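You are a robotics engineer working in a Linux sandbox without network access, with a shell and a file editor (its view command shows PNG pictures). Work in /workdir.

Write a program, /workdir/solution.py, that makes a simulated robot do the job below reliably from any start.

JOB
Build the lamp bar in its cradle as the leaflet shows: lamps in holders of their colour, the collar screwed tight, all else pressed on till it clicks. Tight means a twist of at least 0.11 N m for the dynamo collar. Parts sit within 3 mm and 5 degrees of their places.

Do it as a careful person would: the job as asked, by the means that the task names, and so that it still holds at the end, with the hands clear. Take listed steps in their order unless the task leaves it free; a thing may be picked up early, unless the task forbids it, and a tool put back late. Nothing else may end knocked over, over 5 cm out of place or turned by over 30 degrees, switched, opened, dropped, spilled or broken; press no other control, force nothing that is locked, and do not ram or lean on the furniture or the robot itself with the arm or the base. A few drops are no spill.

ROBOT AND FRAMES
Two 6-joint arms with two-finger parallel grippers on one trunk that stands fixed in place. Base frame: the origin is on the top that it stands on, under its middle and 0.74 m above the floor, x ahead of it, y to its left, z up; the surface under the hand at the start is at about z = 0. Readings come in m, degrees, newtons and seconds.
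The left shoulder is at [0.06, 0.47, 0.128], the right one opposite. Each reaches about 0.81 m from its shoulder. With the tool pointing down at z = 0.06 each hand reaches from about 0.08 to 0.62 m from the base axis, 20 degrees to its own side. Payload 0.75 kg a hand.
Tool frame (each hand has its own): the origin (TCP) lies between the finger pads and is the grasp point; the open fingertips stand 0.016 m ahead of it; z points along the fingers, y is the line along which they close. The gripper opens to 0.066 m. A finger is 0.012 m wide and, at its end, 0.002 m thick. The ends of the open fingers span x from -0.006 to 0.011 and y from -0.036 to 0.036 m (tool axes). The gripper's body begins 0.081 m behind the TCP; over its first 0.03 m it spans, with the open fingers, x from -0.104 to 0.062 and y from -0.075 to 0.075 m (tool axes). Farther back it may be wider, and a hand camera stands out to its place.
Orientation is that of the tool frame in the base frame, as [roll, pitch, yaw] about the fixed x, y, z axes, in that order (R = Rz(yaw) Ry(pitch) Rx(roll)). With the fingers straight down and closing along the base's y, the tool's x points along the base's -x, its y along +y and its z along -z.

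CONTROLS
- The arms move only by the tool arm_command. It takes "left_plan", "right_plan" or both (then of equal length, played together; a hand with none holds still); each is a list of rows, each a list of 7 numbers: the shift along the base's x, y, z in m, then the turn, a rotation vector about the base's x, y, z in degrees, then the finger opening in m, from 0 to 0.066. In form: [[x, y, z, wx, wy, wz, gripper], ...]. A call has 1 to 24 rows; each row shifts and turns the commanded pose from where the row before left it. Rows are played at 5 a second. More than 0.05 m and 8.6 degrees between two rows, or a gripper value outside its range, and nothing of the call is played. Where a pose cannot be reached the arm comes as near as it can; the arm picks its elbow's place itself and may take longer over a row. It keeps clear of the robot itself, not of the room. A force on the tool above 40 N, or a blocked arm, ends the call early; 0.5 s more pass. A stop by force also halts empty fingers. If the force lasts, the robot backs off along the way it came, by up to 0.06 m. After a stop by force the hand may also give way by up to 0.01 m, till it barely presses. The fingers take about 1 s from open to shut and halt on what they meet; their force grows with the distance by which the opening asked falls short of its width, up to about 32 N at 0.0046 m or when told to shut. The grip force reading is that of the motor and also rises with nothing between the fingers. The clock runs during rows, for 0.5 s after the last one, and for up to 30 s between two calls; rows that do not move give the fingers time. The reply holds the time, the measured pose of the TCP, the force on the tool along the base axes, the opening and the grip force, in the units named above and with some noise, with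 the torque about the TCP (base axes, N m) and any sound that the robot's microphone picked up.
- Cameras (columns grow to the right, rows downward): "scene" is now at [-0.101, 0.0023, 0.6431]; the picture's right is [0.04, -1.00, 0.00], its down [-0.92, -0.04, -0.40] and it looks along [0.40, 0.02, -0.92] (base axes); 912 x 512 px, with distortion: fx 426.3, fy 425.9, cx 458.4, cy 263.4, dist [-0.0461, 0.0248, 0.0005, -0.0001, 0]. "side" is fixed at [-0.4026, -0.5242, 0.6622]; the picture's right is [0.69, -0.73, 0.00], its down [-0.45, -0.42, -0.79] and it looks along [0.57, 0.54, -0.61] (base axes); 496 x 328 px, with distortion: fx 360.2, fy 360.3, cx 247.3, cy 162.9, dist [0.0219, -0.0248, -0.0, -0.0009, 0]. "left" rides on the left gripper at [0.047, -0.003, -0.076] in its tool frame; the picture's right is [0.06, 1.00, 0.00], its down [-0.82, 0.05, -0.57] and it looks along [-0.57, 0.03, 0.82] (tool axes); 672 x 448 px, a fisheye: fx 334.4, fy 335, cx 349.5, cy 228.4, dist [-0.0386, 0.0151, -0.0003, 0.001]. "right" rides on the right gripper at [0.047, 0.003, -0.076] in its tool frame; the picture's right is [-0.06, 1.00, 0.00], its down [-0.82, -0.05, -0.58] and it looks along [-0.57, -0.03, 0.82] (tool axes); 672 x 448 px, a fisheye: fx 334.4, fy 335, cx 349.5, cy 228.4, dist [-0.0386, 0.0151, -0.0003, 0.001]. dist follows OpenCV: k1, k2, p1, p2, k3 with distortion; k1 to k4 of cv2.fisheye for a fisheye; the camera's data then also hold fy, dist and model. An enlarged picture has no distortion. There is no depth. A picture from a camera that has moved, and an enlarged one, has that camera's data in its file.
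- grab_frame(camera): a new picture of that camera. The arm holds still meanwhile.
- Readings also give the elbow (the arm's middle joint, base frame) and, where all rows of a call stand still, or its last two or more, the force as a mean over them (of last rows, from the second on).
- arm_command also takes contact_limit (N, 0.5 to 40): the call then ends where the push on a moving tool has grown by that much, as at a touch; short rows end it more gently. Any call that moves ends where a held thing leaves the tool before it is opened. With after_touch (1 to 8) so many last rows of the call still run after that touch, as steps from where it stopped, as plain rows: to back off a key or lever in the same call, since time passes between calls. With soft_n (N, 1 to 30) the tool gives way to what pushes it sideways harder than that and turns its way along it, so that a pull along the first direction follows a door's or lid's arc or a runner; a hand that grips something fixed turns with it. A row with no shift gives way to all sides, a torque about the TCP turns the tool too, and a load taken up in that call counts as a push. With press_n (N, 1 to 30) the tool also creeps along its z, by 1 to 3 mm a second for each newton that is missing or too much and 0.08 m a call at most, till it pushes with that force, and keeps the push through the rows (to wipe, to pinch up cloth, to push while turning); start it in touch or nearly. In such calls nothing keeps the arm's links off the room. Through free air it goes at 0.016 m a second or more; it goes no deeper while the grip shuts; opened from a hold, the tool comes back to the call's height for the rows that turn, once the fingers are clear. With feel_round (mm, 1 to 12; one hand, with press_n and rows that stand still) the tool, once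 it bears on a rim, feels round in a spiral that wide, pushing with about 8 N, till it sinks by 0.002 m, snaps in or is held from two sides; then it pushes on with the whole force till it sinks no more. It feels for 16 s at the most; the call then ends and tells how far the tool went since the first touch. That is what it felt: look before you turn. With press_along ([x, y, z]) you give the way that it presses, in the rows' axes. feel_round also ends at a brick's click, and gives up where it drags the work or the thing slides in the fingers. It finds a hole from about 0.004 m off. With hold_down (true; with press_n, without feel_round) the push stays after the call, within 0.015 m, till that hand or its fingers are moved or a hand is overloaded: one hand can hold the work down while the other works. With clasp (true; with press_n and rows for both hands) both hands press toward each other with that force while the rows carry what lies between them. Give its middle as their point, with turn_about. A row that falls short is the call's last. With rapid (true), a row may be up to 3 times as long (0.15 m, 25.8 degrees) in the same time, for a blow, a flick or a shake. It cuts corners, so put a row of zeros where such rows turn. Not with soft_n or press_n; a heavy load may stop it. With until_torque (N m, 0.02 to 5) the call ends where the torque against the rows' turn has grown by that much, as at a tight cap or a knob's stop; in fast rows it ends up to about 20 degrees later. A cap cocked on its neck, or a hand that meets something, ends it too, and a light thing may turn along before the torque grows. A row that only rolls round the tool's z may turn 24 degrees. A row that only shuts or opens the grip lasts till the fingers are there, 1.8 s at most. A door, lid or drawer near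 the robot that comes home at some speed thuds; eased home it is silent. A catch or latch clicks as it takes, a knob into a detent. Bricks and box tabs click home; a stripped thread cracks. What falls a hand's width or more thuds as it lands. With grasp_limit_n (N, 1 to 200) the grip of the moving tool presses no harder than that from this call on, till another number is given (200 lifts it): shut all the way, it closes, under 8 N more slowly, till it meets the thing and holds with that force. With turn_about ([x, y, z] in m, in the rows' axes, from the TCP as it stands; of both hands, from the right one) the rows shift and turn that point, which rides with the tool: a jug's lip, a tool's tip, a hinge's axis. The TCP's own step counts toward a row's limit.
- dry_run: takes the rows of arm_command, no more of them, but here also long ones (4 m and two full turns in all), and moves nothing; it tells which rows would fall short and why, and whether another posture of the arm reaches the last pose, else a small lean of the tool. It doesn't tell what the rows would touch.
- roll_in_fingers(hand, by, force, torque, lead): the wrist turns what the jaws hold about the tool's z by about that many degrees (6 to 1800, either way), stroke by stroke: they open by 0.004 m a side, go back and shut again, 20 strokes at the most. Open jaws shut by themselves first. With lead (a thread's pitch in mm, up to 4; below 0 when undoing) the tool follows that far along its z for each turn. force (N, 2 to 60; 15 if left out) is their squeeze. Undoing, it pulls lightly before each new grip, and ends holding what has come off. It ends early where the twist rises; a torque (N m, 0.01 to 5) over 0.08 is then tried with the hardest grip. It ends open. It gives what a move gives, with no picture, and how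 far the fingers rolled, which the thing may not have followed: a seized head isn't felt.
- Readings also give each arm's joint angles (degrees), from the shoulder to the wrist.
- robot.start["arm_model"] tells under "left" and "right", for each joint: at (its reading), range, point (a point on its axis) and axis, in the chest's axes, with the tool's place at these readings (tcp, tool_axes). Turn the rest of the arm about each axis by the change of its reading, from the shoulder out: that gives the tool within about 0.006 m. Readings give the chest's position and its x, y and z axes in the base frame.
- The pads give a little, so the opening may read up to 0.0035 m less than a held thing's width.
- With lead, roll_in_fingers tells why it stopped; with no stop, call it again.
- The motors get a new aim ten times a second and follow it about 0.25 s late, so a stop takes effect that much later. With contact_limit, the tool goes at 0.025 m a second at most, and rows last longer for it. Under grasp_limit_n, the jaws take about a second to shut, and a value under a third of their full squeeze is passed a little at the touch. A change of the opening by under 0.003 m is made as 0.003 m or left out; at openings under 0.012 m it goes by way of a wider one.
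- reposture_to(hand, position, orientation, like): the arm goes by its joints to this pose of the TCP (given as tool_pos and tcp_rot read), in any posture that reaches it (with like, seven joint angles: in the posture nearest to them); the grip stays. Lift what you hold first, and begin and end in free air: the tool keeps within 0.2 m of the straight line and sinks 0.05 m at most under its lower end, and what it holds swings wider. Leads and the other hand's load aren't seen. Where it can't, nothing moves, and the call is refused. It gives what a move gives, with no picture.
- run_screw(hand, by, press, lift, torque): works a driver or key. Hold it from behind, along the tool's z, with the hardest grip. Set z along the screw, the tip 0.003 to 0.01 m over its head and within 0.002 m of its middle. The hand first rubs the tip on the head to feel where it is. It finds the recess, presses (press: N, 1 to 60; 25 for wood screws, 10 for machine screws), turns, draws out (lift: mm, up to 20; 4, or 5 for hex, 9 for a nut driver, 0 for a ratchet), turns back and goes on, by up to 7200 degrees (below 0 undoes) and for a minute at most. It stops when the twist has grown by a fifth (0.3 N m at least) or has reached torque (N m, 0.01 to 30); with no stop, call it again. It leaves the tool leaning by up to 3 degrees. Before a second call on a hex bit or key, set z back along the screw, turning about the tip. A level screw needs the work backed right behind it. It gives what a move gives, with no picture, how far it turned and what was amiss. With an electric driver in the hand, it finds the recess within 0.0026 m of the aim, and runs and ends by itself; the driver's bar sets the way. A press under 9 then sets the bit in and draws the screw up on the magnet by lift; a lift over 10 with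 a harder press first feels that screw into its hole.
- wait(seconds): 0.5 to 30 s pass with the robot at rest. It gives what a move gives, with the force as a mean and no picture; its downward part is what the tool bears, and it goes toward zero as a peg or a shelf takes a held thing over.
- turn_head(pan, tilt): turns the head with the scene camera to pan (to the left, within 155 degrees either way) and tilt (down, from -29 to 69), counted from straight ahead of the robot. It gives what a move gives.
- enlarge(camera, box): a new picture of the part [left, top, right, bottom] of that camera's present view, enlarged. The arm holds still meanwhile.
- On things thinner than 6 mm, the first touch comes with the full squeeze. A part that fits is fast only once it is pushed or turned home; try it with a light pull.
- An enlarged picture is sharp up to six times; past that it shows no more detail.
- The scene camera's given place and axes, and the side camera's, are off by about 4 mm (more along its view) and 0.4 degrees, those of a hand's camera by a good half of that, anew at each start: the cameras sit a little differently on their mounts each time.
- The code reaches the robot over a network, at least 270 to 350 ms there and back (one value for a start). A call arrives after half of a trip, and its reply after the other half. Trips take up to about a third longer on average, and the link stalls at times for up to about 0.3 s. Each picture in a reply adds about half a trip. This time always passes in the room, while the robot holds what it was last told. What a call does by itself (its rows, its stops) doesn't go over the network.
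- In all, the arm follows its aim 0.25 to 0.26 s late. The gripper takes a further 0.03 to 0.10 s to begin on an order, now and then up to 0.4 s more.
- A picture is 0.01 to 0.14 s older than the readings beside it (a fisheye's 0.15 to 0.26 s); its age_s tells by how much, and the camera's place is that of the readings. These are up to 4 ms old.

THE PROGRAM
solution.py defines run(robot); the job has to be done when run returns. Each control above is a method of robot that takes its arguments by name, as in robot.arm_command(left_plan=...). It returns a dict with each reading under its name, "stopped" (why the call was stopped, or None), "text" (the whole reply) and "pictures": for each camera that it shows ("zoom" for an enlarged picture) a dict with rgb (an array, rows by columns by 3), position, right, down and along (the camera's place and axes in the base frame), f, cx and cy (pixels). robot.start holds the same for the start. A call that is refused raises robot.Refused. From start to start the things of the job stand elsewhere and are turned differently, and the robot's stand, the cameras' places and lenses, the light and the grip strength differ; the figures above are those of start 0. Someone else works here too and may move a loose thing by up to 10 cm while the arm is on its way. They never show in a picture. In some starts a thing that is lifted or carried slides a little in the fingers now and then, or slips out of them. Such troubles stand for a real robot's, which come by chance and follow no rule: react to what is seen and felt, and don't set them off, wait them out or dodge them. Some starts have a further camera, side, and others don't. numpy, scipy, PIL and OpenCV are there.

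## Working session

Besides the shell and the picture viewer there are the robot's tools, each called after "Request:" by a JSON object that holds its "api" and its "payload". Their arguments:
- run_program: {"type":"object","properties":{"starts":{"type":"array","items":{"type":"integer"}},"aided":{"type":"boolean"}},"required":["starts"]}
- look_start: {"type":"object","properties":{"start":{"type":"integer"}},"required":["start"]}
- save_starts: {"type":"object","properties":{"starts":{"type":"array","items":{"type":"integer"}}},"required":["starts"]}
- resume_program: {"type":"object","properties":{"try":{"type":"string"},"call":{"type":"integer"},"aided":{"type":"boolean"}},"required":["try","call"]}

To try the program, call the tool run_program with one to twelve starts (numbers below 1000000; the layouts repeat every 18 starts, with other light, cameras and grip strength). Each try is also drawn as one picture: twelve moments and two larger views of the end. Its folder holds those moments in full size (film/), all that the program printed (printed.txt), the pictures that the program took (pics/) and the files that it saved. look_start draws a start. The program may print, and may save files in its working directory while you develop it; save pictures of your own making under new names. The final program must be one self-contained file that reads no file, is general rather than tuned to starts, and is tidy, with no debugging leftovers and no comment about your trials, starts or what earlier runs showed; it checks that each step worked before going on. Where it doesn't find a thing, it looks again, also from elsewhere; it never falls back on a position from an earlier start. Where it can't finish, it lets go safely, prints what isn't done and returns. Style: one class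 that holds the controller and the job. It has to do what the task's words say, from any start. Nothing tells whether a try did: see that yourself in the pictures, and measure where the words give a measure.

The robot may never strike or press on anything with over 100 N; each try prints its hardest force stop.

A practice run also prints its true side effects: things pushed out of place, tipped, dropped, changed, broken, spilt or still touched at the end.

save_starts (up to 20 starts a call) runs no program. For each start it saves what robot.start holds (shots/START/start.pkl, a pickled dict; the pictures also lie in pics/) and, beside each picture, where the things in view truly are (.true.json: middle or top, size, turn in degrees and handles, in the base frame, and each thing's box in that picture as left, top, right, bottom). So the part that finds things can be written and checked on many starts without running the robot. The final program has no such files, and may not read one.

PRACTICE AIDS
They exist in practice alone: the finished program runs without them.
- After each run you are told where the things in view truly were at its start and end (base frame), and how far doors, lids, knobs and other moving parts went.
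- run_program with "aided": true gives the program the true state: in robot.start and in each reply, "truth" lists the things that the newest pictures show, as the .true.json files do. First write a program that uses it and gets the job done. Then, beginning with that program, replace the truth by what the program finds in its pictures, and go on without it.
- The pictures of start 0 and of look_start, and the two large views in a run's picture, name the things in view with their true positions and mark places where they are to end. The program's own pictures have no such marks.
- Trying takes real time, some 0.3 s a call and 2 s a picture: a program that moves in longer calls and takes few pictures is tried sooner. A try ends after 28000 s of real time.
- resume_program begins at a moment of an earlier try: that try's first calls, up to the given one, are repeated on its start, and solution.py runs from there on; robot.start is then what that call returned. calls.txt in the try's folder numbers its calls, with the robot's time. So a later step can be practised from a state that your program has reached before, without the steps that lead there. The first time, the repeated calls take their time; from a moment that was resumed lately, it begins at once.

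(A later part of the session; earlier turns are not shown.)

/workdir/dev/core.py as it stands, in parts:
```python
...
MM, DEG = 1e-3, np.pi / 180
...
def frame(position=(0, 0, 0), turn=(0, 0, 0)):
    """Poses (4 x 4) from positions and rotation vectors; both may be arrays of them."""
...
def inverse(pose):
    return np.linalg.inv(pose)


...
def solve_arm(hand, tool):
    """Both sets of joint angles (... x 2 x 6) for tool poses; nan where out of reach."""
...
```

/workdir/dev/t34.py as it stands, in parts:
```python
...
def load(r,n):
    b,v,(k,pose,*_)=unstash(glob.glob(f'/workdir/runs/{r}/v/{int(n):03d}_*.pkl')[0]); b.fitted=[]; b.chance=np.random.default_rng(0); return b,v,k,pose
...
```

View /workdir/runs/049_start134/film.png

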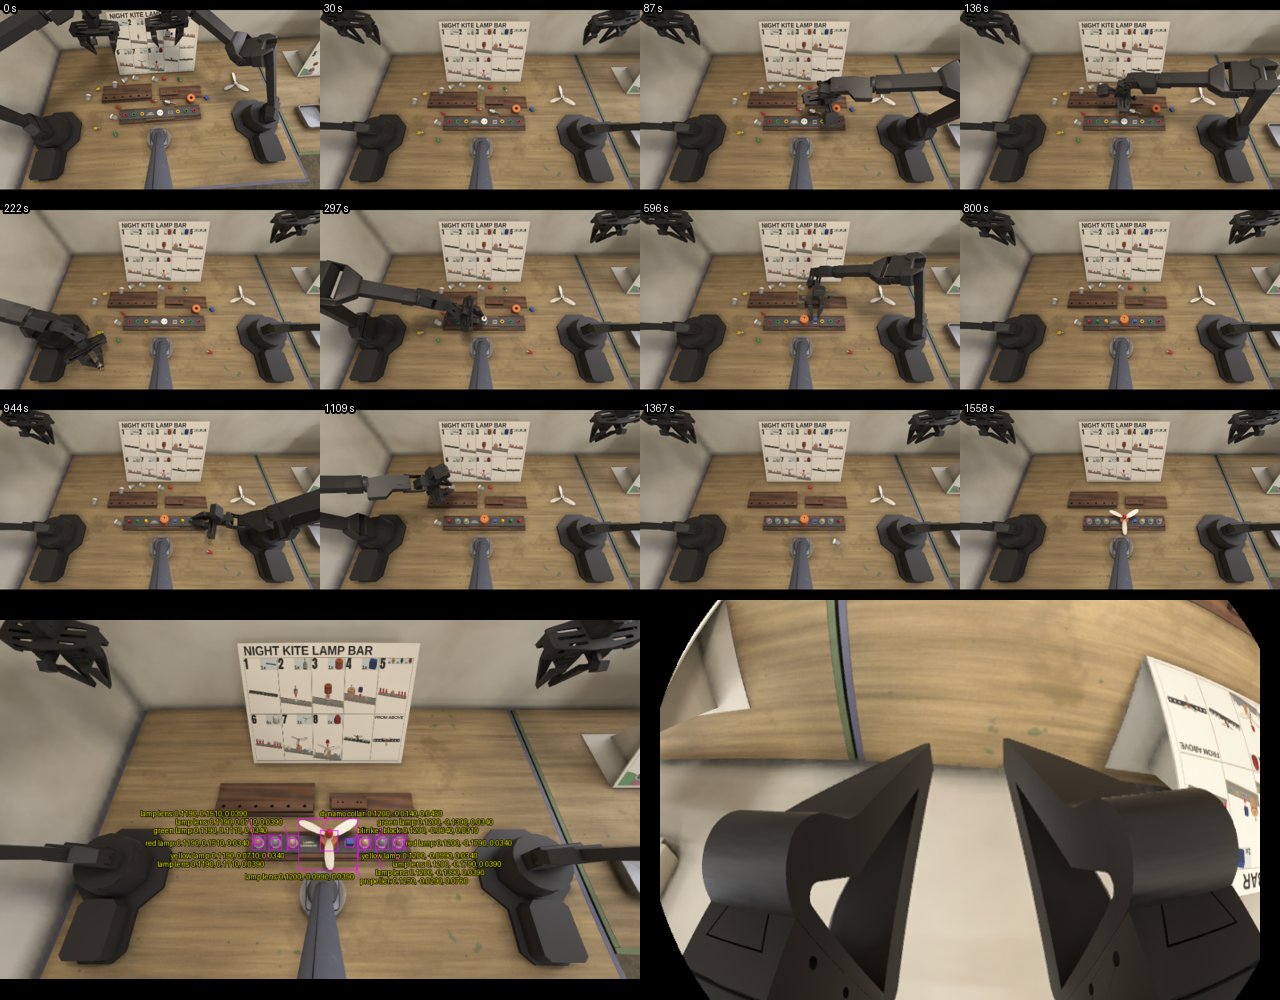

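```bash
cd /workdir; cat runs/049_start134/pics/050_*.json | head -40; ls runs/049_start134/pics/*.json | wc -l; sed -n 215,400p runs/049_start134/calls.txt | awk '{printf "%s:%s:%s ", $1,$2,substr($4,1,5)} END{print ""}'; cat dev/mon.py
```

```text
161
215:588.7:arm_c 216:590.3:arm_c 217:595.4:arm_c 218:595.7:enlar 219:596.2:enlar 220:596.9:grab_ 221:599.5:arm_c 222:600.6:arm_c 223:601.8:arm_c 224:602.8:arm_c 225:604.0:arm_c 226:605.3:arm_c 227:606.5:arm_c 228:607.8:arm_c 229:609.2:arm_c 230:615.1:arm_c 231:616.1:arm_c 232:619.2:arm_c 233:619.5:enlar 234:621.2:arm_c 235:622.5:arm_c 236:623.6:arm_c 237:625.1:arm_c 238:626.5:arm_c 239:630.3:arm_c 240:631.6:repos 241:634.1:arm_c 242:634.5:enlar 243:635.1:enlar 244:635.8:grab_ 245:638.7:arm_c 246:639.9:arm_c 247:641.2:arm_c 248:642.5:arm_c 249:643.5:arm_c 250:644.6:arm_c 251:645.6:arm_c 252:646.9:arm_c 253:648.5:arm_c 254:652.1:arm_c 255:653.5:repos 256:659.2:arm_c 257:662.0:arm_c 258:662.4:enlar 259:664.0:arm_c 260:665.2:arm_c 261:666.3:arm_c 262:667.5:arm_c 263:668.9:arm_c 264:674.5:arm_c 265:675.9:repos 266:680.5:arm_c 267:680.9:enlar 268:681.5:enlar 269:682.1:grab_ 270:684.5:arm_c 271:685.5:arm_c 272:686.5:arm_c 273:687.6:arm_c 274:688.6:arm_c 275:689.8:arm_c 276:691.1:arm_c 277:692.1:arm_c 278:693.4:arm_c 279:694.4:arm_c 280:695.4:arm_c 281:697.0:arm_c 282:698.5:arm_c 283:707.1:arm_c 284:708.5:repos 285:712.8:arm_c 286:713.1:enlar 287:714.8:arm_c 288:716.0:arm_c 289:717.1:arm_c 290:718.5:arm_c 291:720.0:arm_c 292:725.4:arm_c 293:726.7:arm_c 294:727.7:arm_c 295:728.8:arm_c 296:729.8:arm_c 297:730.9:arm_c 298:732.2:arm_c 299:733.6:arm_c 300:739.6:arm_c 301:740.9:arm_c 302:741.2:enlar 303:743.0:arm_c 304:744.5:arm_c 305:745.5:arm_c 306:746.9:arm_c 307:748.6:arm_c 308:757.0:arm_c 309:760.0:arm_c 310:761.6:repos 311:763.4:arm_c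 312:763.7:enlar 313:764.3:enlar 314:765.0:grab_ 315:767.4:arm_c 316:768.5:arm_c 317:769.8:arm_c 318:770.8:arm_c 319:771.9:arm_c 320:773.1:arm_c 321:774.4:arm_c 322:775.4:arm_c 323:776.7:arm_c 324:778.4:arm_c 325:784.9:arm_c 326:786.4:repos 327:791.3:arm_c 328:792.3:arm_c 329:793.6:arm_c 330:799.3:arm_c 331:799.6:grab_ 332:800.7:enlar 333:801.3:enlar 334:801.9:enlar 335:802.5:enlar 336:803.8:enlar 337:804.4:enlar 338:806.4:enlar 339:807.1:grab_ 340:807.8:enlar 341:811.2:enlar 342:819.5:arm_c 343:819.9:enlar 344:821.5:arm_c 345:822.7:arm_c 346:823.9:arm_c 347:825.1:arm_c 348:826.6:arm_c 349:828.4:arm_c 350:829.7:arm_c 351:830.8:arm_c 352:832.0:arm_c 353:833.0:arm_c 354:834.1:arm_c 355:835.4:arm_c 356:836.9:arm_c 357:846.0:arm_c 358:847.3:arm_c 359:847.6:enlar 360:849.4:arm_c 361:851.1:arm_c 362:852.2:arm_c 363:853.5:arm_c 364:855.3:arm_c 365:862.2:arm_c 366:866.6:arm_c 367:867.0:enlar 368:867.6:enlar 369:868.3:grab_ 370:870.8:arm_c 371:871.9:arm_c 372:873.0:arm_c 373:874.3:arm_c 374:875.3:arm_c 375:877.0:arm_c 376:878.0:arm_c 377:879.3:arm_c 378:880.8:arm_c 379:882.2:arm_c 380:883.9:arm_c 381:885.3:arm_c 382:892.5:arm_c 383:896.3:arm_c 384:896.6:enlar 385:898.4:arm_c 386:899.6:arm_c 387:900.6:arm_c 388:902.0:arm_c 389:903.5:arm_c 390:908.7:arm_c 391:910.0:arm_c 392:911.0:arm_c 393:912.1:arm_c 394:913.1:arm_c 395:914.2:arm_c 396:915.5:arm_c 397:916.9:arm_c 398:919.7:arm_c 399:920.0:enlar 400:921.9:arm_c 
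"""mon.py RUNDIR n n .. -> /tmp/w/mon.png"""
import cv2,numpy as np,sys,glob
ims=[]
for n in sys.argv[2:]:
    im=cv2.imread(glob.glob(f'/workdir/runs/{sys.argv[1]}/pics/{int(n):03d}_*.png')[0]); h,w=im.shape[:2]; k=min(440/w,296/h)
    im=cv2.resize(im,(int(w*k),int(h*k)),interpolation=cv2.INTER_AREA); o=np.zeros((296,440,3),np.uint8); o[:im.shape[0],:im.shape[1]]=im; cv2.putText(o,n,(4,20),0,0.7,(0,255,255),2); ims.append(o)
while len(ims)%4: ims.append(ims[0]*0)
cv2.imwrite('/tmp/w/mon.png',np.vstack([np.hstack(ims[k:k+4]) for k in range(0,len(ims),4)]))cat: 'runs/049_start134/pics/050_*.json': No such file or directory
```

```bash
cd /workdir/dev; cat p7_job.py
```

```text
    # ------------------------------------------------------------ handling a part

    def held_pose(self):
        return self.tool(self.held.hand) @ self.held.in_hand

    def relax(self, hand):
        """Puts the motors' aim where the arm stands, so that it presses on nothing."""
        joints = self.joints(hand)
        self.drive(hand, [joints - joint_give(joints)[0]], pace=0.4)
        self.strain[hand] = 0

    def rise(self, hand, height=HOVER):
        self.line(hand, above(self.tool(hand), height))

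    def lower(self, hand, goal, heights, point=np.zeros(3), tolerance=0.9 * MM):
        """Comes down toward a pose, pausing at heights above it till a point of the tool is over its place.

        Tells whether the way was free.
        """
        for height in heights:
            for attempt in range(5):
                stage, push = above(goal, height + 1.5 * MM * (attempt == 0)), self.reply[hand + "_force"][2]
                stopped = self.line(hand, stage, pace=0.4)
                miss = self.miss(hand, stage, point)
                self.trace("lower", height / MM, miss / MM, self.reply[hand + "_force"])
                if stopped or (miss[2] < -2 * MM and self.reply[hand + "_force"][2] > max(push, 2) + 3):
                    return False
                if norm(miss[:2]) < tolerance * (1 + 0.2 * attempt) and miss[2] > -4 * MM:
                    break
        return True

    def sight(self, hand, part, in_seat):
        """Where the hand's camera sees a part that is expected below it."""
        thing = PARTS[part.kind]
        spot = middle_of(thing, part.pose)
        view = self.look(hand, spot, 3 * thing.radius + 0.01)
        for other, pose in self.surroundings(without=part):
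            hide(view.free, view, other, pose, within=norm(spot - view.pose[:3, 3]) - thing.radius)
        pose, merit = self.refit(view, part.kind, part.pose, 3 * MM, 1500)
        for propped, enough, gain in (False, 1.5, 0.05), (True, 1.3 * self.may_lean(thing, pose), 0.15):
            if merit < enough and not in_seat:
                other = self.match(view, middle_of(thing, pose), part.kind, propped)[0]
                other, other_merit = self.refit(view, part.kind, other, 2 * MM, 600)
                if other_merit > merit + gain:
                    pose, merit = other, other_merit
        self.trace("sight", view, part.kind, pose, part.pose, merit)
        if merit < (0.6 if in_seat else 1.0):
            self.loose.remove(part)
            raise Trouble(f"the {part.kind} is not where it was")
        return pose

    def take(self, part, pick, in_seat):
        """Takes hold of a part; or, if it lies otherwise than the pick supposes, only notes how it lies."""
        hand, kind, width = pick.hand, part.kind, self.pinch_width(part.kind, pick.grasp)
        for other in SIDE.keys() - {hand}:
            self.park(other)
        self.opening[hand] = pick.opening
        self.travel(hand, self.posture(hand, above(part.pose @ pick.grasp, HOVER), pick.posture))
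        before, part.pose = part.pose, self.sight(hand, part, in_seat)
        goal = (part.pose if kind in ("blinker", "propeller") else aligned(before, part.pose)) @ pick.grasp
        shift = middle_of(PARTS[kind], part.pose) - middle_of(PARTS[kind], before)
        if norm(shift) > 8 * MM or norm(difference(before @ pick.grasp, goal)[3:]) > 8 * DEG:
            return False
        heights = [0.012, 0.005] if kind == "propeller" else [0.012]
        if not self.lower(hand, goal, heights, tolerance=min(1.5 * MM, (pick.opening - width) / 5)):
            raise Trouble(f"something is in the way of the {kind}")
        self.line(hand, goal, pace=0.25)
        if norm(self.miss(hand, goal)[:2]) > 2.2 * MM > abs(self.miss(hand, goal)[2]):
            self.line(hand, goal, pace=0.25)
        self.trace("down", self.miss(hand, goal) / MM, self.reply[hand + "_force"])
        self.relax(hand)
        if norm(self.miss(hand, goal)) > 9 * MM:
            raise Trouble(f"the hand does not get down to the {kind}")
        shut, tool = self.grip(hand, 0), self.tool(hand)
        self.trace("shut", shut / MM, self.miss(hand, goal) / MM)
        if abs(shut + 1.2 * MM - width) > 2.5 * MM:
            self.grip(hand, pick.opening)
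            raise Trouble(f"the {kind} is not between the fingers as it should be")
        slip = frame((inverse(goal) @ tool)[:3, 3] * [1, 0, 1])
        self.loose.remove(part)
        self.held = SimpleNamespace(hand=hand, kind=kind, in_hand=inverse(goal @ slip) @ part.pose, width=shut,
                                    origin=(part.pose, pick.posture))
        return True

    def check_grip(self):
        held = self.held
        if self.reply[held.hand + "_gripper_width"] < held.width / 2:
            self.loosen()
            self.held = None
            raise Trouble(f"the {held.kind} slipped out of the fingers")

    def show_pins(self):
        """Turns the held part's pins toward the head's camera and measures how they are turned about its axis."""
        held, eye = self.held, self.camera_now("scene").pose[:3, 3]
        spot = self.seat(0, 200)[:3, 3] + [0.02, -0.12 * SIDE[held.hand], 0]
        poses = (frame(spot) @ turned(EZ, bearing(spot - eye)) @ turned(EY, np.arccos(unit(spot - eye)[2]))
                 @ np.array([frame(turn=35 * DEG * way) @ turned(EZ, roll * DEG)
                             for way in circle(8) for roll in range(0, 360, 30)]))
        postures = self.postures(held.hand, poses @ inverse(held.in_hand)).reshape(-1, 6)
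        postures = postures[joint_room(postures) > 5 * DEG]
        postures = postures[self.clearance(held.hand, postures, 0.03, self.surroundings()) > 0.02]
        for posture in sorted(postures, key=lambda joints: norm(joints - self.joints(held.hand)))[:15:5]:
            self.travel(held.hand, posture)
            self.check_grip()
            pose = self.held_pose()
            view = self.look("scene", pose[:3, 3], 0.06)
            roll, match = pin_roll(view, pose)
            self.trace("pins", view, held.kind, pose @ turned(EZ, roll), pose, roll / DEG, match)
            if match > 0.6:
                held.in_hand = held.in_hand @ turned(EZ, roll)
                return
        raise Trouble("the pins are not to be seen")

    def loosen(self):
        """Stops pressing and opens the fingers a little."""
        self.relax(self.held.hand)
        self.grip(self.held.hand, self.held.width + 0.008)

    def let_go(self):
        """Lifts the hand off the held part."""
        hand = self.held.hand
        if not self.opening[hand]:
            self.loosen()
        self.held = None
        self.rise(hand)

    def put_down(self, rest, posture):
        """Lays the held part down in a resting pose, and gives the pose in which it is left."""
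        hand, tool = self.held.hand, rest @ inverse(self.held.in_hand)
        self.travel(hand, self.posture(hand, above(tool, HOVER), posture))
        self.check_grip()
        self.lower(hand, tool, [0.006], tolerance=3 * MM)
        self.push(rest, [1])
        left = shifted(rest, (self.held_pose() - rest)[:3, 3] * [1, 1, 0])
        self.let_go()
        return left

    # ------------------------------------------------------------ fitting a part

    def locate_seat(self, view, seat, spread):
        """How far off a view shows a seat, going by the board and all that stands on it nearby."""
        bar, view = self.furniture["bar"], self.without_held(view)
        thing = self.built_up([part for part in self.fitted if norm(part.pose[:2, 3] - seat[:2, 3]) < 0.1])

        def sightings(steps):
            return [(view, inverse(view.pose) @ moved(seat, steps) @ inverse(seat) @ bar, thing)]

        steps, _, share = fit_edges(sightings, np.multiply(spread, [MM] * 3 + [DEG] * 3), (8, 6, 4, 3, 2, 2))
        self.trace("seat", view, thing, moved(seat, steps) @ inverse(seat) @ bar, seat, steps / ([MM] * 3 + [DEG] * 3), share)
        return steps[:3] * (share > 0.2)

    def measure_hold(self, seat):
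        """Measures, with the hand's camera and the head's, how the held part sits in the fingers.

        Gives the shift from where the arm's readings put the seat to where it is seen.
        """
        held, thing = self.held, PARTS[self.held.kind]
        tool, pose, width = self.tool(held.hand), self.held_pose(), np.clip(2.5 * thing.radius, 0.07, 0.12)
        close, far = [self.look(camera, middle_of(thing, pose), width, held=True) for camera in (held.hand, "scene")]
        offset = self.locate_seat(self.look(held.hand), seat, [1.2, 1.2, 1.2, 0.5, 0.5, 0.5])
        far.pose = shifted(far.pose, offset - self.locate_seat(far, seat, [0.8, 0.6, 0.2, 0.02, 0.02, 0.2]))
        far.slack = MM * tool[:3, 1]
        found = locate_held([close, far], held.kind, pose, tool)
        held.in_hand = inverse(tool) @ found
        aside = lay_on_edges([far], thing, found, doubts([1.7 * far.slack]), (5, 4, 3, 2))[0]
        self.trace("hold", close, held.kind, found, pose, (aside - found)[:3, 3] / MM)
        self.trace("hold2", far, held.kind, aside, pose, offset)
        return offset - (aside - found)[:3, 3]

    def bring(self, seat):
        """Holds the part over its seat; gives the pose that it is to have there, by this arm's readings."""
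        held = self.held
        for _ in range(3):
            before = held.in_hand
            costs, places, postures = self.fits(held.kind, held.hand, inverse(before), seat, self.surroundings(), -MM)
            best = np.argmin(costs + 0.1 * norm(postures - self.joints(held.hand)))
            self.trace("bring", costs[best], postures[best] / DEG)
            if not np.isfinite(costs[best]):
                break
            hover = above(places[best] @ inverse(before), (STAGES[held.kind][0] + 11) * MM)
            self.travel(held.hand, self.posture(held.hand, hover, postures[best]))
            self.check_grip()
            offset = self.measure_hold(seat)
            change = difference(before, held.in_hand)
            if norm(change[:3]) < 5 * MM and norm(change[3:]) < 6 * DEG:
                return shifted(places[best], offset)
        raise Trouble(f"the {held.kind} cannot be fitted as it is held")

    def bear(self, goal, force):
        """Aims the held part at a pose and pushes it straight down with a force."""
        hand, in_hand = self.held.hand, self.held.in_hand
        strain = joint_loads(hand, self.joints(hand), in_hand[:3, 3], -force * EZ) / STIFFNESS
        self.line(hand, goal @ inverse(in_hand), pace=0.15, strain=strain)
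        self.trace("bear", force, self.held_pose()[2, 3] / MM, difference(goal, self.held_pose()) / ([MM] * 3 + [DEG] * 3),
                   self.reply[hand + "_force"], self.reply[hand + "_gripper_width"] / MM, self.clicks[self.station])
        self.check_grip()

    def height_over(self, place):
        return self.held_pose()[2, 3] - place[2, 3]

    def clicked(self):
        """Whether the part at hand has snapped in, and so has anything beneath it that came undone."""
        return self.clicks[self.station] > 0

    def push(self, place, forces):
        """Pushes the held part toward its place with each force till it sinks no more, or till it clicks."""
        for force in forces:
            for _ in range(12):
                height = self.height_over(place)
                if self.clicked() or height < -5 * MM:
                    return
                self.bear(shifted(place, max(height - 4 * MM, -2 * MM) * EZ), force)
                if self.height_over(place) > height - 2 * MM:
                    break

    def enter(self, place):
        """Lowers the held part, pushing harder only while it sinks; tells whether it has found its way in."""
        held = self.held
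        self.lower(held.hand, place @ inverse(held.in_hand), np.array(STAGES[held.kind]) * MM, held.in_hand[:3, 3])
        for force in 1, 4, 8:
            height = self.height_over(place)
            self.push(place, [force])
            if self.clicked() or self.height_over(place) < CATCH[held.kind] * MM:
                return True
            if self.height_over(place) > height - 0.3 * MM:
                break
        self.relax(held.hand)
        return self.height_over(place) < CATCH[held.kind] * MM

    def regrip(self, place):
        """Shuts the fingers on a part in its seat again; higher up, if they had slid down it."""
        hand = self.held.hand
        if self.height_over(place) < 2 * MM:
            self.rise(hand, 3.5 * MM - self.height_over(place))
        self.grip(hand, 0)
        self.trace("ease", self.reply[hand + "_gripper_width"] / MM, self.height_over(place) / MM)
        self.check_grip()

    def rock(self, place):
        """Rocks the held part each way under a hard push, going on in a way as long as that lets it sink."""
        closing = self.tool(self.held.hand)[:3, 1]
        for axis, sign in product([closing, np.cross(EZ, closing), EZ], (1, -1)):
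            for _ in range(3):
                height, rocked = self.height_over(place), moved(place, np.append(np.zeros(3), sign * 3 * DEG * axis))
                self.push(rocked, [27])
                if self.height_over(place) > height - 0.4 * MM:
                    break
                place = rocked

    def press_home(self, place):
        """Pushes ever harder, and late also rocks the part; tells whether it has clicked and stays so, let go.

        Between pushes the part is gripped afresh, so that it can straighten.
        """
        limits = [32, 32, 32] if self.held.kind == "propeller" else [17, 23, 32, 32]
        for attempt, limit in enumerate(limits):
            self.push(place, [force for force in (7, 12, 17, 23, 29, 32) if force <= limit])
            if attempt == len(limits) - 2:
                self.rock(place)
            self.loosen()
            if self.clicked():
                return True
            self.regrip(place)
            place = shifted(self.held_pose(), -self.height_over(place) * EZ)
        return False

    def withdraw(self, place):
        """Draws the held part back in small steps; stops, and tells so with False, if the board comes along."""
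        hand, thing = self.held.hand, self.built_up(self.fitted)
        points = carry(self.furniture["bar"], np.vstack([solid.rims[:, :3] for solid in thing.solids]))
        points = points[norm(points - place[:3, 3]) < 0.11]
        view, lifted = self.without_held(self.look(hand)), 0
        for _ in range(20):
            start = self.held_pose()
            if self.height_over(place) > (STAGES[self.held.kind][0] + 3) * MM:
                break
            self.rise(hand, 4.5 * MM)
            before, view, step = view, self.without_held(self.look(hand)), (self.held_pose() - start)[:3, 3]
            lifted += max(followed(before, view, points, step) - 0.1, 0) * step[2]
            self.trace("withdraw", self.height_over(place) / MM, step / MM, lifted / MM)
            if lifted > 2.2 * MM:
                return False
        return True

    def settle(self, place, entered):
        """Presses a part that has entered its seat home, or else takes it out again; tells whether it stays.

        A part that holds fast under the pull is pressed once more and left.
        """
        if entered and (self.held.kind == "collar" or self.press_home(place)):
            return True
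        place = shifted(place, (self.held_pose() - place)[:3, 3] * [1, 1, 0])
        for _ in range(2):
            if self.withdraw(place):
                return False
            if self.press_home(place):
                return True
        print(f"{self.held.kind}: it holds fast, but no click was heard")
        return True

    def fit(self, seat):
        """Sets the held part into its seat till it clicks, or the collar onto its thread."""
        held = self.held
        if held.kind == "dynamo":
            self.show_pins()
        for along, across in SEARCH:
            place = self.bring(seat)
            sight = unit((place[:3, 3] - self.camera_now(held.hand).pose[:3, 3]) * [1, 1, 0])
            trial = shifted(place, (along * sight + across * np.cross(EZ, sight)) * MM)
            self.trace("try", along, across, sight)
            if self.settle(trial, self.enter(trial)):
                self.trace("seated", difference(place, self.held_pose()) / ([MM] * 3 + [DEG] * 3), self.clicks[self.station])
                return
            self.rise(held.hand, 0.008)
            self.check_grip()
            if not self.board_is_level():
                raise Trouble("the board has come up in its cradle")
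        raise Trouble(f"the {held.kind} does not go into its seat")

    def roll_collar(self, hand, seat, by):
        """Takes the collar afresh from above and rolls it; tells how many degrees, and whether it got tight."""
        over = self.posture(hand, leaning(seat[:3, 3] + 0.075 * EZ, 0, 0, 0), self.PARKED)
        self.opening[hand] = 0.056
        self.travel(hand, np.append(over[:5], -SIDE[hand] * np.sign(by) * 150 * DEG))
        goal = leaning(seat[:3, 3] + 0.046 * EZ, bearing(self.tool(hand)[:3, 0]), 0, 0)
        self.lower(hand, goal, [0.016, 0], tolerance=1.5 * MM)
        self.relax(hand)
        reply = self.call("roll_in_fingers", hand=hand, by=by, force=15, torque=COLLAR_TORQUE,
                          lead=COLLAR_PITCH * int(np.sign(by)))
        self.trace("rolled", reply["fingers rolled"], reply["stopped"], self.tool(hand)[:3, 3] / MM, self.clicks[self.station])
        self.aim[hand] = self.joints(hand) - joint_give(self.joints(hand))[0]
        self.opening[hand], tool = FULLY_OPEN, self.tool(hand)
        self.line(hand, shifted(tool, seat[:3, 3] + 0.075 * EZ - tool[:3, 3]))
        return reply["fingers rolled"], "twist" in str(reply["stopped"])

    def screw_tight(self, hand, seat):
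        """Screws the collar down till it holds the torque at once; if that comes too soon, it is backed off."""
        total = 0
        for _ in range(14):
            rolled, tight = self.roll_collar(hand, seat, 1440)
            total += rolled
            if tight and rolled < 30:
                self.park(hand)
                if total > 0.75 * COLLAR_THREAD or self.look_in_seat("collar", seat)[0][2, 3] < seat[2, 3] + 3 * MM:
                    return
                total = max(total + self.roll_collar(hand, seat, -400)[0], 0)
        raise Trouble("the collar does not get tight")

    # ------------------------------------------------------------ the job

    def set_aside(self):
        """Puts the held part down on a free spot, as nearly at rest as its hold allows."""
        held, things = self.held, self.surroundings()
        pick = SimpleNamespace(cost=0, hand=held.hand, grasp=inverse(held.in_hand))
        spots = self.free_spots(held.hand, things)
        for tilt in np.array([0] * (held.kind in STANDING) + [90, 65, 115, 40, 20]) * DEG:
            options = self.put_downs(held.kind, pick, spots, tilt, things)
            if options:
                best = min(options, key=lambda option: option.cost + self.restlessness * self.chance.random())
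                return self.put_down(best.rest, best.rest_posture)
        rest = leaning(spots[0], bearing(SHOULDER[held.hand] - spots[0]), 0, 0) @ held.in_hand
        return self.put_down(shifted(rest, -carry(rest, PARTS[held.kind].hull)[:, 2].min() * EZ), self.PARKED)

    def recover(self):
        """Gets back to empty hands and parked arms."""
        for hand in SIDE:
            if self.tool(hand)[2, 3] < 0.13:
                with suppress(Trouble):
                    self.relax(hand)
                    self.rise(hand)
        for attempt in range(5):
            with suppress(Trouble):
                if self.held:
                    self.check_grip()
                    kind = self.held.kind
                    left = self.put_down(*self.held.origin) if attempt == 2 else self.set_aside()
                    if kind == "dynamo":  # how its pins are turned is hard to see once it lies
                        self.loose.append(Part(kind, left, shows=0.4))
        for hand in SIDE:
            try:
                self.park(hand)
            except Trouble:
                with suppress(Trouble):
                    self.rise(hand, 0.12)
                self.follow(hand, [self.PARKED])

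    def start_over(self, kind, seat, trouble):
        """After a trouble: empties the hands and looks at everything again, also into the seat."""
        print(f"{kind}: {trouble}")
        self.restlessness += 0.3
        if self.clicked():
            self.leave_fitted(kind, seat)
        self.recover()
        if self.held:
            raise Trouble(f"the {kind} cannot be put down")
        self.map_workplace()
        if not self.board_is_level():
            raise Trouble("the board has come out of its place in the cradle")
        if self.is_fitted(seat):
            self.survey()
        else:
            self.survey_from_seat(kind, seat)

    def is_fitted(self, seat):
        return any(np.allclose(part.pose, seat) for part in self.fitted)

    def leave_fitted(self, kind, seat):
        self.fitted.append(Part(kind, seat))
        if kind != "collar":
            self.clicks[self.station] = 0
        if self.held:
            self.let_go()

    def handle(self, part, pick, seat):
        """Carries out a plan: takes a part, and either fits it or puts it down in a better place."""
        self.trace("==", part.kind, part.pose[:3, 3] / MM, pick.hand, pick.cost, "lean", round(np.arccos(np.clip(-pick.grasp[2, 2], -1, 1)) / DEG),
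                   "cam", ["side", "top"][int(pick.grasp[2, 0] > 0)], round((pick.opening - self.pinch_width(part.kind, pick.grasp)) / MM),
                   "endwise" * int(abs(pick.grasp[2, 1]) > 0.7), pick.rest is not None and pick.rest[:3, 3] / MM)
        part.failures += 1
        if not self.take(part, pick, part.stands_in(seat)):
            part.failures -= 0.7
            return
        place = shifted(self.held_pose(), -self.height_over(seat) * EZ)
        if not (part.stands_in(seat) and self.settle(place, self.height_over(seat) < CATCH[part.kind] * MM)):
            self.rise(pick.hand)
            self.check_grip()
            if pick.rest is not None:
                self.loose.append(Part(part.kind, self.put_down(pick.rest, pick.rest_posture)))
                return
            self.fit(seat)
        self.leave_fitted(part.kind, seat)

    def install(self, kind, seat):
        """Fits a part of a kind in a seat, beginning anew when something goes wrong."""
        self.restlessness = 0
        for _ in range(16):
            if not self.loose_parts(kind):
                self.search(kind)
            try:
                part, pick = self.choose(kind, seat)
                self.handle(part, pick, seat)
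            except (Trouble, ValueError) as trouble:
                self.start_over(kind, seat, trouble)
            if self.is_fitted(seat):
                break
        else:
            raise Trouble(f"the {kind} could not be fitted")
        if kind == "collar":
            self.screw_tight(pick.hand, seat)

    def clear_the_way(self):
        """Moves parts away from the bar that would be hard to take once the earlier ones stand on it."""
        bar, seats = self.furniture["bar"], {kind: self.seat(y, z) for step in STEPS for kind, y, z in step}
        for part in sorted(self.loose, key=lambda part: norm(part.pose[:3, 3] - bar[:3, 3])):
            if part not in self.loose or part.kind == "dynamo" or abs((inverse(bar) @ part.pose)[0, 3]) > 0.12:
                continue
            later = self.fixtures() + [(LEAFLET, self.leaflet)] + self.yet_to_come(part.kind)
            picks = self.picks(part.kind, part.pose, later, to_fit=False)
            overhung = part.kind == "cap" and norm(part.pose[:2, 3] - bar[:2, 3]) < PARTS["propeller"].radius + 0.03
            if overhung or len(picks) < 6 or picks[0].cost > 2.2:
                try:
                    pick = self.plan_move(part.kind, part.pose, seats[part.kind], self.surroundings(without=part))
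                    if pick:
                        self.handle(part, pick, seats[part.kind])
                except Trouble as trouble:
                    self.start_over(part.kind, seats[part.kind], trouble)

    def prepare(self):
        """Gets the arms out of the way, finds everything and calibrates the arms."""
        for hand in SIDE:
            self.follow(hand, [self.PARKED])
        for pan, tilt in (0, 63), (0, 54), (20, 63), (-20, 63):
            if not self.furniture:
                self.call("turn_head", pan=pan, tilt=tilt)
                with suppress(Trouble):
                    self.map_workplace()
        if not self.furniture:
            raise Trouble("the bar is not to be seen")
        self.survey(fallen=False)
        for hand in SIDE:
            self.calibrate_arm(hand)
        self.clear_the_way()

    def build(self):
        todo = [place for step in STEPS for place in step]
        try:
            self.prepare()
            while todo:
                kind, self.station, height = todo[0]
                self.install(kind, self.seat(self.station, height))
                todo.pop(0)
            self.recover()
            if not self.board_is_level():
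                raise Trouble("the board does not lie level in its cradle")
            if min(self.clicks.values()) < 0:
                raise Trouble("a part was heard to come undone")
            print("The lamp bar is built.")
        except Exception as trouble:
            print(f"Not done: {trouble}. Still to fit: {', '.join(kind for kind, _, _ in todo) or 'nothing'}.")
            if self.furniture:
                self.recover()

    def trace(self, *args):
        pass


def run(robot):
    LampBarBuilder(robot).build()
```

```bash
cd /workdir/dev; export OMP_NUM_THREADS=1; cat ../runs/049_start134/pics/000_left.json; echo; ls ../runs/049_start134/pics/*.json | sed 's/.*\///' | tr '\n' ' '; grep -n "TABLE\b\|NEIGHBOUR_HEIGHT" p*.py | head; grep -n "^STEPS" -A8 p*.py; grep -n "def camera_of" -A14 p3_vision.py
```

```text
{"position": [0.2573, 0.1787, 0.3349], "right": [-0.0562, 0.9983, 0.015], "down": [0.8237, 0.0379, 0.5656], "along": [0.5641, 0.0441, -0.8246], "f": 334.4, "cx": 349.5, "cy": 228.4, "fy": 335.0, "dist": [-0.0386, 0.0151, -0.0003, 0.001], "model": "fisheye", "age_s": 0.208}
000_left.json 000_right.json 000_scene.json 000_side.json 005_scene.json 006_zoom.json 007_zoom.json 008_zoom.json 009_zoom.json 010_scene.json 011_zoom.json 012_zoom.json 013_zoom.json 014_zoom.json 016_zoom.json 017_zoom.json 018_zoom.json 020_zoom.json 021_zoom.json 023_zoom.json 024_zoom.json 025_zoom.json 026_zoom.json 027_zoom.json 029_zoom.json 030_zoom.json 031_zoom.json 035_left.json 038_left.json 040_left.json 043_left.json 049_right.json 051_right.json 055_right.json 058_right.json 062_right.json 066_right.json 072_zoom.json 094_zoom.json 117_zoom.json 119_zoom.json 127_zoom.json 138_scene.json 139_zoom.json 140_zoom.json 141_zoom.json 142_zoom.json 143_zoom.json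 144_zoom.json 145_zoom.json 146_scene.json 147_zoom.json 148_zoom.json 149_zoom.json 150_zoom.json 155_zoom.json 164_zoom.json 167_zoom.json 168_zoom.json 169_left.json 195_zoom.json 202_zoom.json 203_zoom.json 204_right.json 248_zoom.json 255_zoom.json 256_zoom.json 258_right.json 271_zoom.json 281_zoom.json 282_zoom.json 283_left.json 297_zoom.json 307_zoom.json 308_zoom.json 309_left.json 327_zoom.json 343_zoom.json 354_zoom.json 355_zoom.json 356_left.json 374_scene.json 375_zoom.json 376_zoom.json 377_zoom.json 378_zoom.json 379_zoom.json 380_zoom.json 381_zoom.json 382_scene.json 383_zoom.json 384_zoom.json 386_zoom.json 402_zoom.json 411_zoom.json 412_zoom.json 413_left.json 429_zoom.json 444_zoom.json 453_zoom.json 454_zoom.json 455_right.json 471_zoom.json 480_zoom.json 481_zoom.json 482_right.json 497_zoom.json 504_zoom.json 505_zoom.json 506_left.json 519_zoom.json 529_zoom.json 530_zoom.json 531_left.json 550_zoom.json 561_zoom.json 562_zoom.json 563_left.json 579_zoom.json 587_zoom.json 588_zoom.json 589_right.json 605_zoom.json 623_zoom.json 632_zoom.json 633_zoom.json 634_right.json 645_right.json 647_right.json 649_right.json 651_right.json 653_right.json 655_right.json 657_right.json 659_zoom.json 660_zoom.json 662_zoom.json 663_zoom.json 664_right.json 686_zoom.json 704_zoom.json 713_zoom.json 714_zoom.json 715_right.json 733_zoom.json 741_zoom.json 743_zoom.json 744_right.json 746_zoom.json 747_zoom.json 748_right.json 767_zoom.json 773_zoom.json 782_zoom.json 783_zoom.json 784_right.json 795_right.json 797_right.json 799_right.json 815_zoom.json 816_zoom.json p2_shapes.py:165:TABLE, NEIGHBOUR_HEIGHT = np.array([(0.45, 0.6, 0), (0.45, -0.6, 0), (-0.31, -0.6, 0), (-0.31, 0.6, 0)]), 0.33
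p4_control.py:209:        aside = np.where(points[..., 2] < NEIGHBOUR_HEIGHT, abs(inside[..., 1]), inside[..., 1])
p4_control.py:210:        gaps = np.min([points[..., 2], TABLE[0, 0] - inside[..., 0], TABLE[0, 1] + 0.01 - aside], 0)
p5_seeing.py:280:        edge = 0.96 * np.linspace(TABLE, np.roll(TABLE, 1, 0), 20).reshape(-1, 3)
p2_shapes.py:202:STEPS = [[("dynamo", 0, 32.5)], [("collar", 0, 23.5)], [("blinker", -50, BOARD_Z)],
p2_shapes.py-203-         [(colour + " lamp", y, HOLDER_Z) for y, colour in HOLDERS], [("lens", y, BOARD_Z) for y, _ in HOLDERS],
p2_shapes.py-204-         [("propeller", 0, 68.5)], [("cap", 0, 85)]]
p2_shapes.py-205-# The heights above its seat at which a part is lined up, each a little short of something it has to get past.
p2_shapes.py-206-STAGES = {**dict.fromkeys(PARTS, [14]), "dynamo": [11.5], "collar": [74, 55, 44, 30, 16], "blinker": [8],
p2_shapes.py-207-          "lens": [30, 11], "propeller": [29], "cap": [13]}
p2_shapes.py-208-# How far above its seat a part that has found its way in may still resist.
p2_shapes.py-209-CATCH = {**dict.fromkeys(PARTS, 7), "dynamo": 6, "collar": 10, "blinker": 2.7, "lens": 5, "propeller": 24, "cap": 5}
p2_shapes.py-210-# The merit that each part's shape may reach in an empty seat.
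203:def camera_of(picture):
204-    """The camera that took a picture: its lens, the picture's size, and its pose as read."""
205-    axes = Rotation.from_matrix(np.column_stack([picture["right"], picture["down"], picture["along"]]))
206-    pose = frame(picture["position"], axes.as_rotvec())
207-    return SimpleNamespace(model=picture.get("model"), dist=picture.get("dist"), read=pose, pose=pose,
208-                           focal=np.array([picture["f"], picture.get("fy", picture["f"])]),
209-                           centre=np.array([picture["cx"], picture["cy"]]), size=np.array(picture["rgb"].shape[1::-1]))
210-
211-
212-def make_view(picture):
213-    """A picture with its camera; free marks the pixels that nothing known hides."""
214-    rgb = picture["rgb"]
215-    return SimpleNamespace(**vars(camera_of(picture)), rgb=rgb, free=np.ones(rgb.shape[:2], np.float32), blur=1.0,
216-                           smooth=cv2.GaussianBlur(rgb.astype(np.float32), (0, 0), 0.8))
217-
```

```bash
cd /workdir/dev; export OMP_NUM_THREADS=1; cat > t37.py <<'E'
from exp import *
import json,glob
run=sys.argv[1]
def cam(f):
    d=json.load(open(f)); R=Rotation.from_matrix(np.column_stack([d['right'],d['down'],d['along']])); return frame(d['position'],R.as_rotvec())
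# mount from start0
T0=frame([0.3164,0.1568,0.2185],Rotation.from_euler('xyz',[179.1,-0.7,179.7],degrees=True).as_rotvec())
M=inverse(T0)@cam('/workdir/start0/pics/000_left.json')
for f in sorted(glob.glob(f'/workdir/runs/{run}/pics/*.json')):
    n=int(f.split('/')[-1][:3])
    if not int(sys.argv[2])<=n<=int(sys.argv[3]): continue
    C=cam(f)
    if C[2,3]>0.5: continue
    print(n,f.split('_')[-1],'cam',C[:3,3]*1000,'along',C[:3,2], (solve_arm('left',C@inverse(M))/DEG).round() if 'left' in f else '')
E
python t37.py 049_start134 280 415; python t37.py 049_start152 250 480
```

```text
281 zoom.json cam [138.6 167.1  73.5] along [-0.21 -0.97  0.1 ] 
283 left.json cam [138.4 167.2  73.3] along [-0.21 -0.97  0.1 ] [[  65.    4.  143.  117.   39. -144.]
 [  65.    4.  143.  -63.  -39.   36.]]
297 zoom.json cam [ 23.8 198.4 141.9] along [-0.09 -0.1  -0.99] 
307 zoom.json cam [115.2 207.9  74.1] along [ 0.05 -0.99  0.1 ] 
309 left.json cam [115.2 208.   74. ] along [ 0.05 -0.99  0.1 ] [[  71.   -5.  154.  149.   33. -161.]
 [  71.   -5.  154.  -31.  -33.   19.]]
327 zoom.json cam [162.6 173.7 141.1] along [ 0.11  0.31 -0.94] 
343 zoom.json cam [-23.8 232.  142.9] along [-0.1   0.06 -0.99] 
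354 zoom.json cam [113.9 249.2  71.9] along [ 0.05 -0.99  0.1 ] 
356 left.json cam [113.9 249.4  71.8] along [ 0.05 -0.99  0.1 ] [[  67.  -11.  162.  144.   35. -159.]
 [  67.  -11.  162.  -36.  -35.   21.]]
386 zoom.json cam [ 62.1 309.5 138.7] along [ 0.06 -0.36 -0.93] 
402 zoom.json cam [-26.  242.7 141.6] along [-0.08 -0.06 -0.99] 
411 zoom.json cam [218.4 -69.3  85.7] along [-0.95 -0.32 -0.05] 
413 left.json cam [218.4 -69.4  85.7] along [-0.95 -0.32 -0.05] [[  67.   53.   49.   51.   88. -104.]
 [  67.   53.   49. -129.  -88.   76.]]
254 zoom.json cam [ -64.9 -255.6  141.6] along [ 0.03 -0.08 -1.  ] 
264 zoom.json cam [221.  -69.5  61.6] along [-0.99  0.09  0.09] 
266 right.json cam [221.  -69.4  61.6] along [-0.99  0.09  0.09] 
280 zoom.json cam [282.1 300.3 143.3] along [ 0.09 -0.09 -0.99] 
289 zoom.json cam [138.7 167.3  74.8] along [-0.22 -0.97  0.1 ] 
291 left.json cam [138.5 167.4  74.6] along [-0.22 -0.97  0.1 ] [[  65.    3.  143.  116.   39. -144.]
 [  65.    3.  143.  -64.  -39.   36.]]
305 zoom.json cam [ 20.8 198.5 142.2] along [-0.09 -0.09 -0.99] 
315 zoom.json cam [112.  210.5  73.3] along [ 0.04 -0.99  0.1 ] 
317 left.json cam [112.  210.7  73.2] along [ 0.04 -0.99  0.1 ] [[  72.   -6.  155.  150.   33. -162.]
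 [  72.   -6.  155.  -30.  -33.   18.]]
337 zoom.json cam [162.  174.1 141.5] along [ 0.12  0.31 -0.94] 
354 zoom.json cam [ 55.8 235.  140.4] along [-0.1   0.05 -0.99] 
365 zoom.json cam [113.  249.4  73.3] along [ 0.04 -0.99  0.1 ] 
367 left.json cam [112.9 249.6  73.2] along [ 0.04 -0.99  0.1 ] [[  67.  -12.  162.  144.   34. -159.]
 [  67.  -12.  162.  -36.  -34.   21.]]
413 zoom.json cam [ 64.  287.2 141.2] along [ 0.02 -0.13 -0.99] 
429 zoom.json cam [ -2.1 238.6 142. ] along [-0.07 -0.02 -1.  ] 
438 zoom.json cam [213.2 -69.9  86.1] along [-0.94 -0.32 -0.05] 
440 left.json cam [213.3 -70.1  86.1] along [-0.94 -0.32 -0.05] [[  67.   52.   51.   52.   86. -104.]
 [  67.   52.   51. -128.  -86.   76.]]
452 zoom.json cam [ 275.1 -152.1  129.9] along [ 0.5   0.28 -0.82] 
469 zoom.json cam [ -12.4 -229.1  138.4] along [-0.11 -0.08 -0.99] 
478 zoom.json cam [  92.9 -237.6   70.7] along [0.36 0.93 0.09] 
480 right.json cam [  92.9 -237.7   70.6] along [0.36 0.93 0.09] 
```

```bash
cd /workdir/dev; export OMP_NUM_THREADS=1; cat t36.py; cat fake.py | head -50; ls ../runs | grep -E "_start(8|26|44|116|134|152)$"
```

```text
from fake import *
import sys
np.set_printoptions(precision=1,suppress=True,linewidth=200)
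for n in map(int,sys.argv[1:]):
    b=LampBarBuilder(Fake(n)); b.wide['scene']=camera_of(b.robot.wide); b.furniture,b.leaflet,b.loose=pickle.load(open(f'lay{n}.pkl','rb'))
    d=b.loose_parts('dynamo')[0]; things=b.surroundings(without=d); seat=b.seat(0,32.5); print(n,'bar',b.furniture['bar'][:2,3]*1000, 'pins slope',round(np.degrees(np.arcsin(d.pose[2,1]))))
    print('roll        ',np.arange(-90,90,10.))
    for hand in SIDE:
        for lean in 40,45,52,60:
            for roll in 0,np.pi:
                g=frame(0.018*EZ)@leaning((0,0,0),0,lean*DEG,0)@frame((0.007-FINGERTIP)*EZ)@turned(EZ,roll)@frame(-PAD_MIDDLE*EX)
                c=np.array([b.fits('dynamo',hand,turned(EZ,r*DEG)@g,seat,things,-MM)[0].min() for r in range(-90,90,10)])
                if lean in (40,52): print(f'{hand:5} {lean} {"top " if g[2,0]>0 else "side"}',c)
from core import *
import core, glob, json, pickle, time
from base import grid
def pic(f):
    d=json.load(open(f[:-4]+'.json')); d['rgb']=cv2.imread(f)[...,::-1].copy(); return d
def draw(v,thing,pose,im=None,col=(255,0,255),r=12):
    im=v.rgb.copy() if im is None else im
    P,_,_=outline(thing,(inverse(pose)@v.pose)[:3,3])
    for u in pixels(v,carry(pose,P)): cv2.circle(im,tuple(int(a*16) for a in np.clip(u,-9,2000)),r,col,-1,cv2.LINE_AA,4)
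    return im
def truth(s):
    out={}
    for f in glob.glob(f'/workdir/shots/{s}/pics/*.true.json'):
        for t in json.load(open(f))['things']: out[tuple(t['centre'])]=t
    return list(out.values())
class Fake:
    def __init__(s,n):
        s.start=pickle.load(open(f'/workdir/shots/{n}/start.pkl','rb')); d=glob.glob(f'/workdir/runs/00[78]_start{n}')[0]
        s.wide=pic(d+'/pics/003_scene.png'); s.tiles=[pic(f) for f in sorted(glob.glob(d+'/pics/*zoom.png'))]; s.n=0
        q=LampBarBuilder.PARKED
        for h in SIDE:
            T=tool_pose(h,q); s.start[h+'_joint angles']=list(np.insert(q/DEG,2,0)); 
        s.park={}
        for h in SIDE:
            T=tool_pose(h,q); s.park.update({h+'_joint angles':list(np.insert(q/DEG,2,0)),h+'_tool_pos':T[:3,3],h+'_tcp_rot':Rotation.from_matrix(T[:3,:3]).as_euler('xyz',degrees=True),h+'_gripper_width':0.066})
    def grab_frame(s,camera): return dict(s.park,text='',pictures={camera:s.wide})
    def enlarge(s,camera,box):
        s.n+=1; w=s.wide; K=np.array([[w['f'],0,w['cx']],[0,w['fy'],w['cy']],[0,0,1]])
        c=cv2.undistortPoints(np.float64(box).reshape(2,1,2),K,np.array(w['dist']))[:,0]; f=912/(c[1,0]-c[0,0]); m=c.mean(0)
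        x,y=np.meshgrid((np.arange(912)-456)/f+m[0],(np.arange(514)-257)/f+m[1]); v=make_view(w)
        acc=lookup(np.float32(w['rgb']),project(v,np.stack([x,y,x*0+1],-1)))*1e-4; ws=x*0+1e-4
        for t in s.tiles:
            u=np.stack([x*t['f']+t['cx'],y*t['f']+t['cy']],-1); H,W=t['rgb'].shape[:2]
            k=np.clip(np.minimum(np.minimum(u[...,0],W-1-u[...,0]),np.minimum(u[...,1],H-1-u[...,1]))/30,0,1)
            if k.max()>0:
                im=np.float32(t['rgb']); z=cv2.GaussianBlur(im,(0,0),0.4*t['f']/f) if t['f']/f>1.3 else im
                z=lookup(z,u); ref=lookup(np.float32(w['rgb']),project(v,np.stack([x,y,x*0+1],-1)))
                acc+=z*k[...,None]*(ref[k>0].mean()/z[k>0].mean()); ws+=k
        p=dict(s.tiles[0],rgb=np.uint8(np.clip(acc/ws[...,None]+.5,0,255)),f=f,cx=456-m[0]*f,cy=257-m[1]*f)
        return dict(s.park,text='',pictures={'zoom':p})
007_start8
039_start8
047_start116
049_start134
049_start152
```

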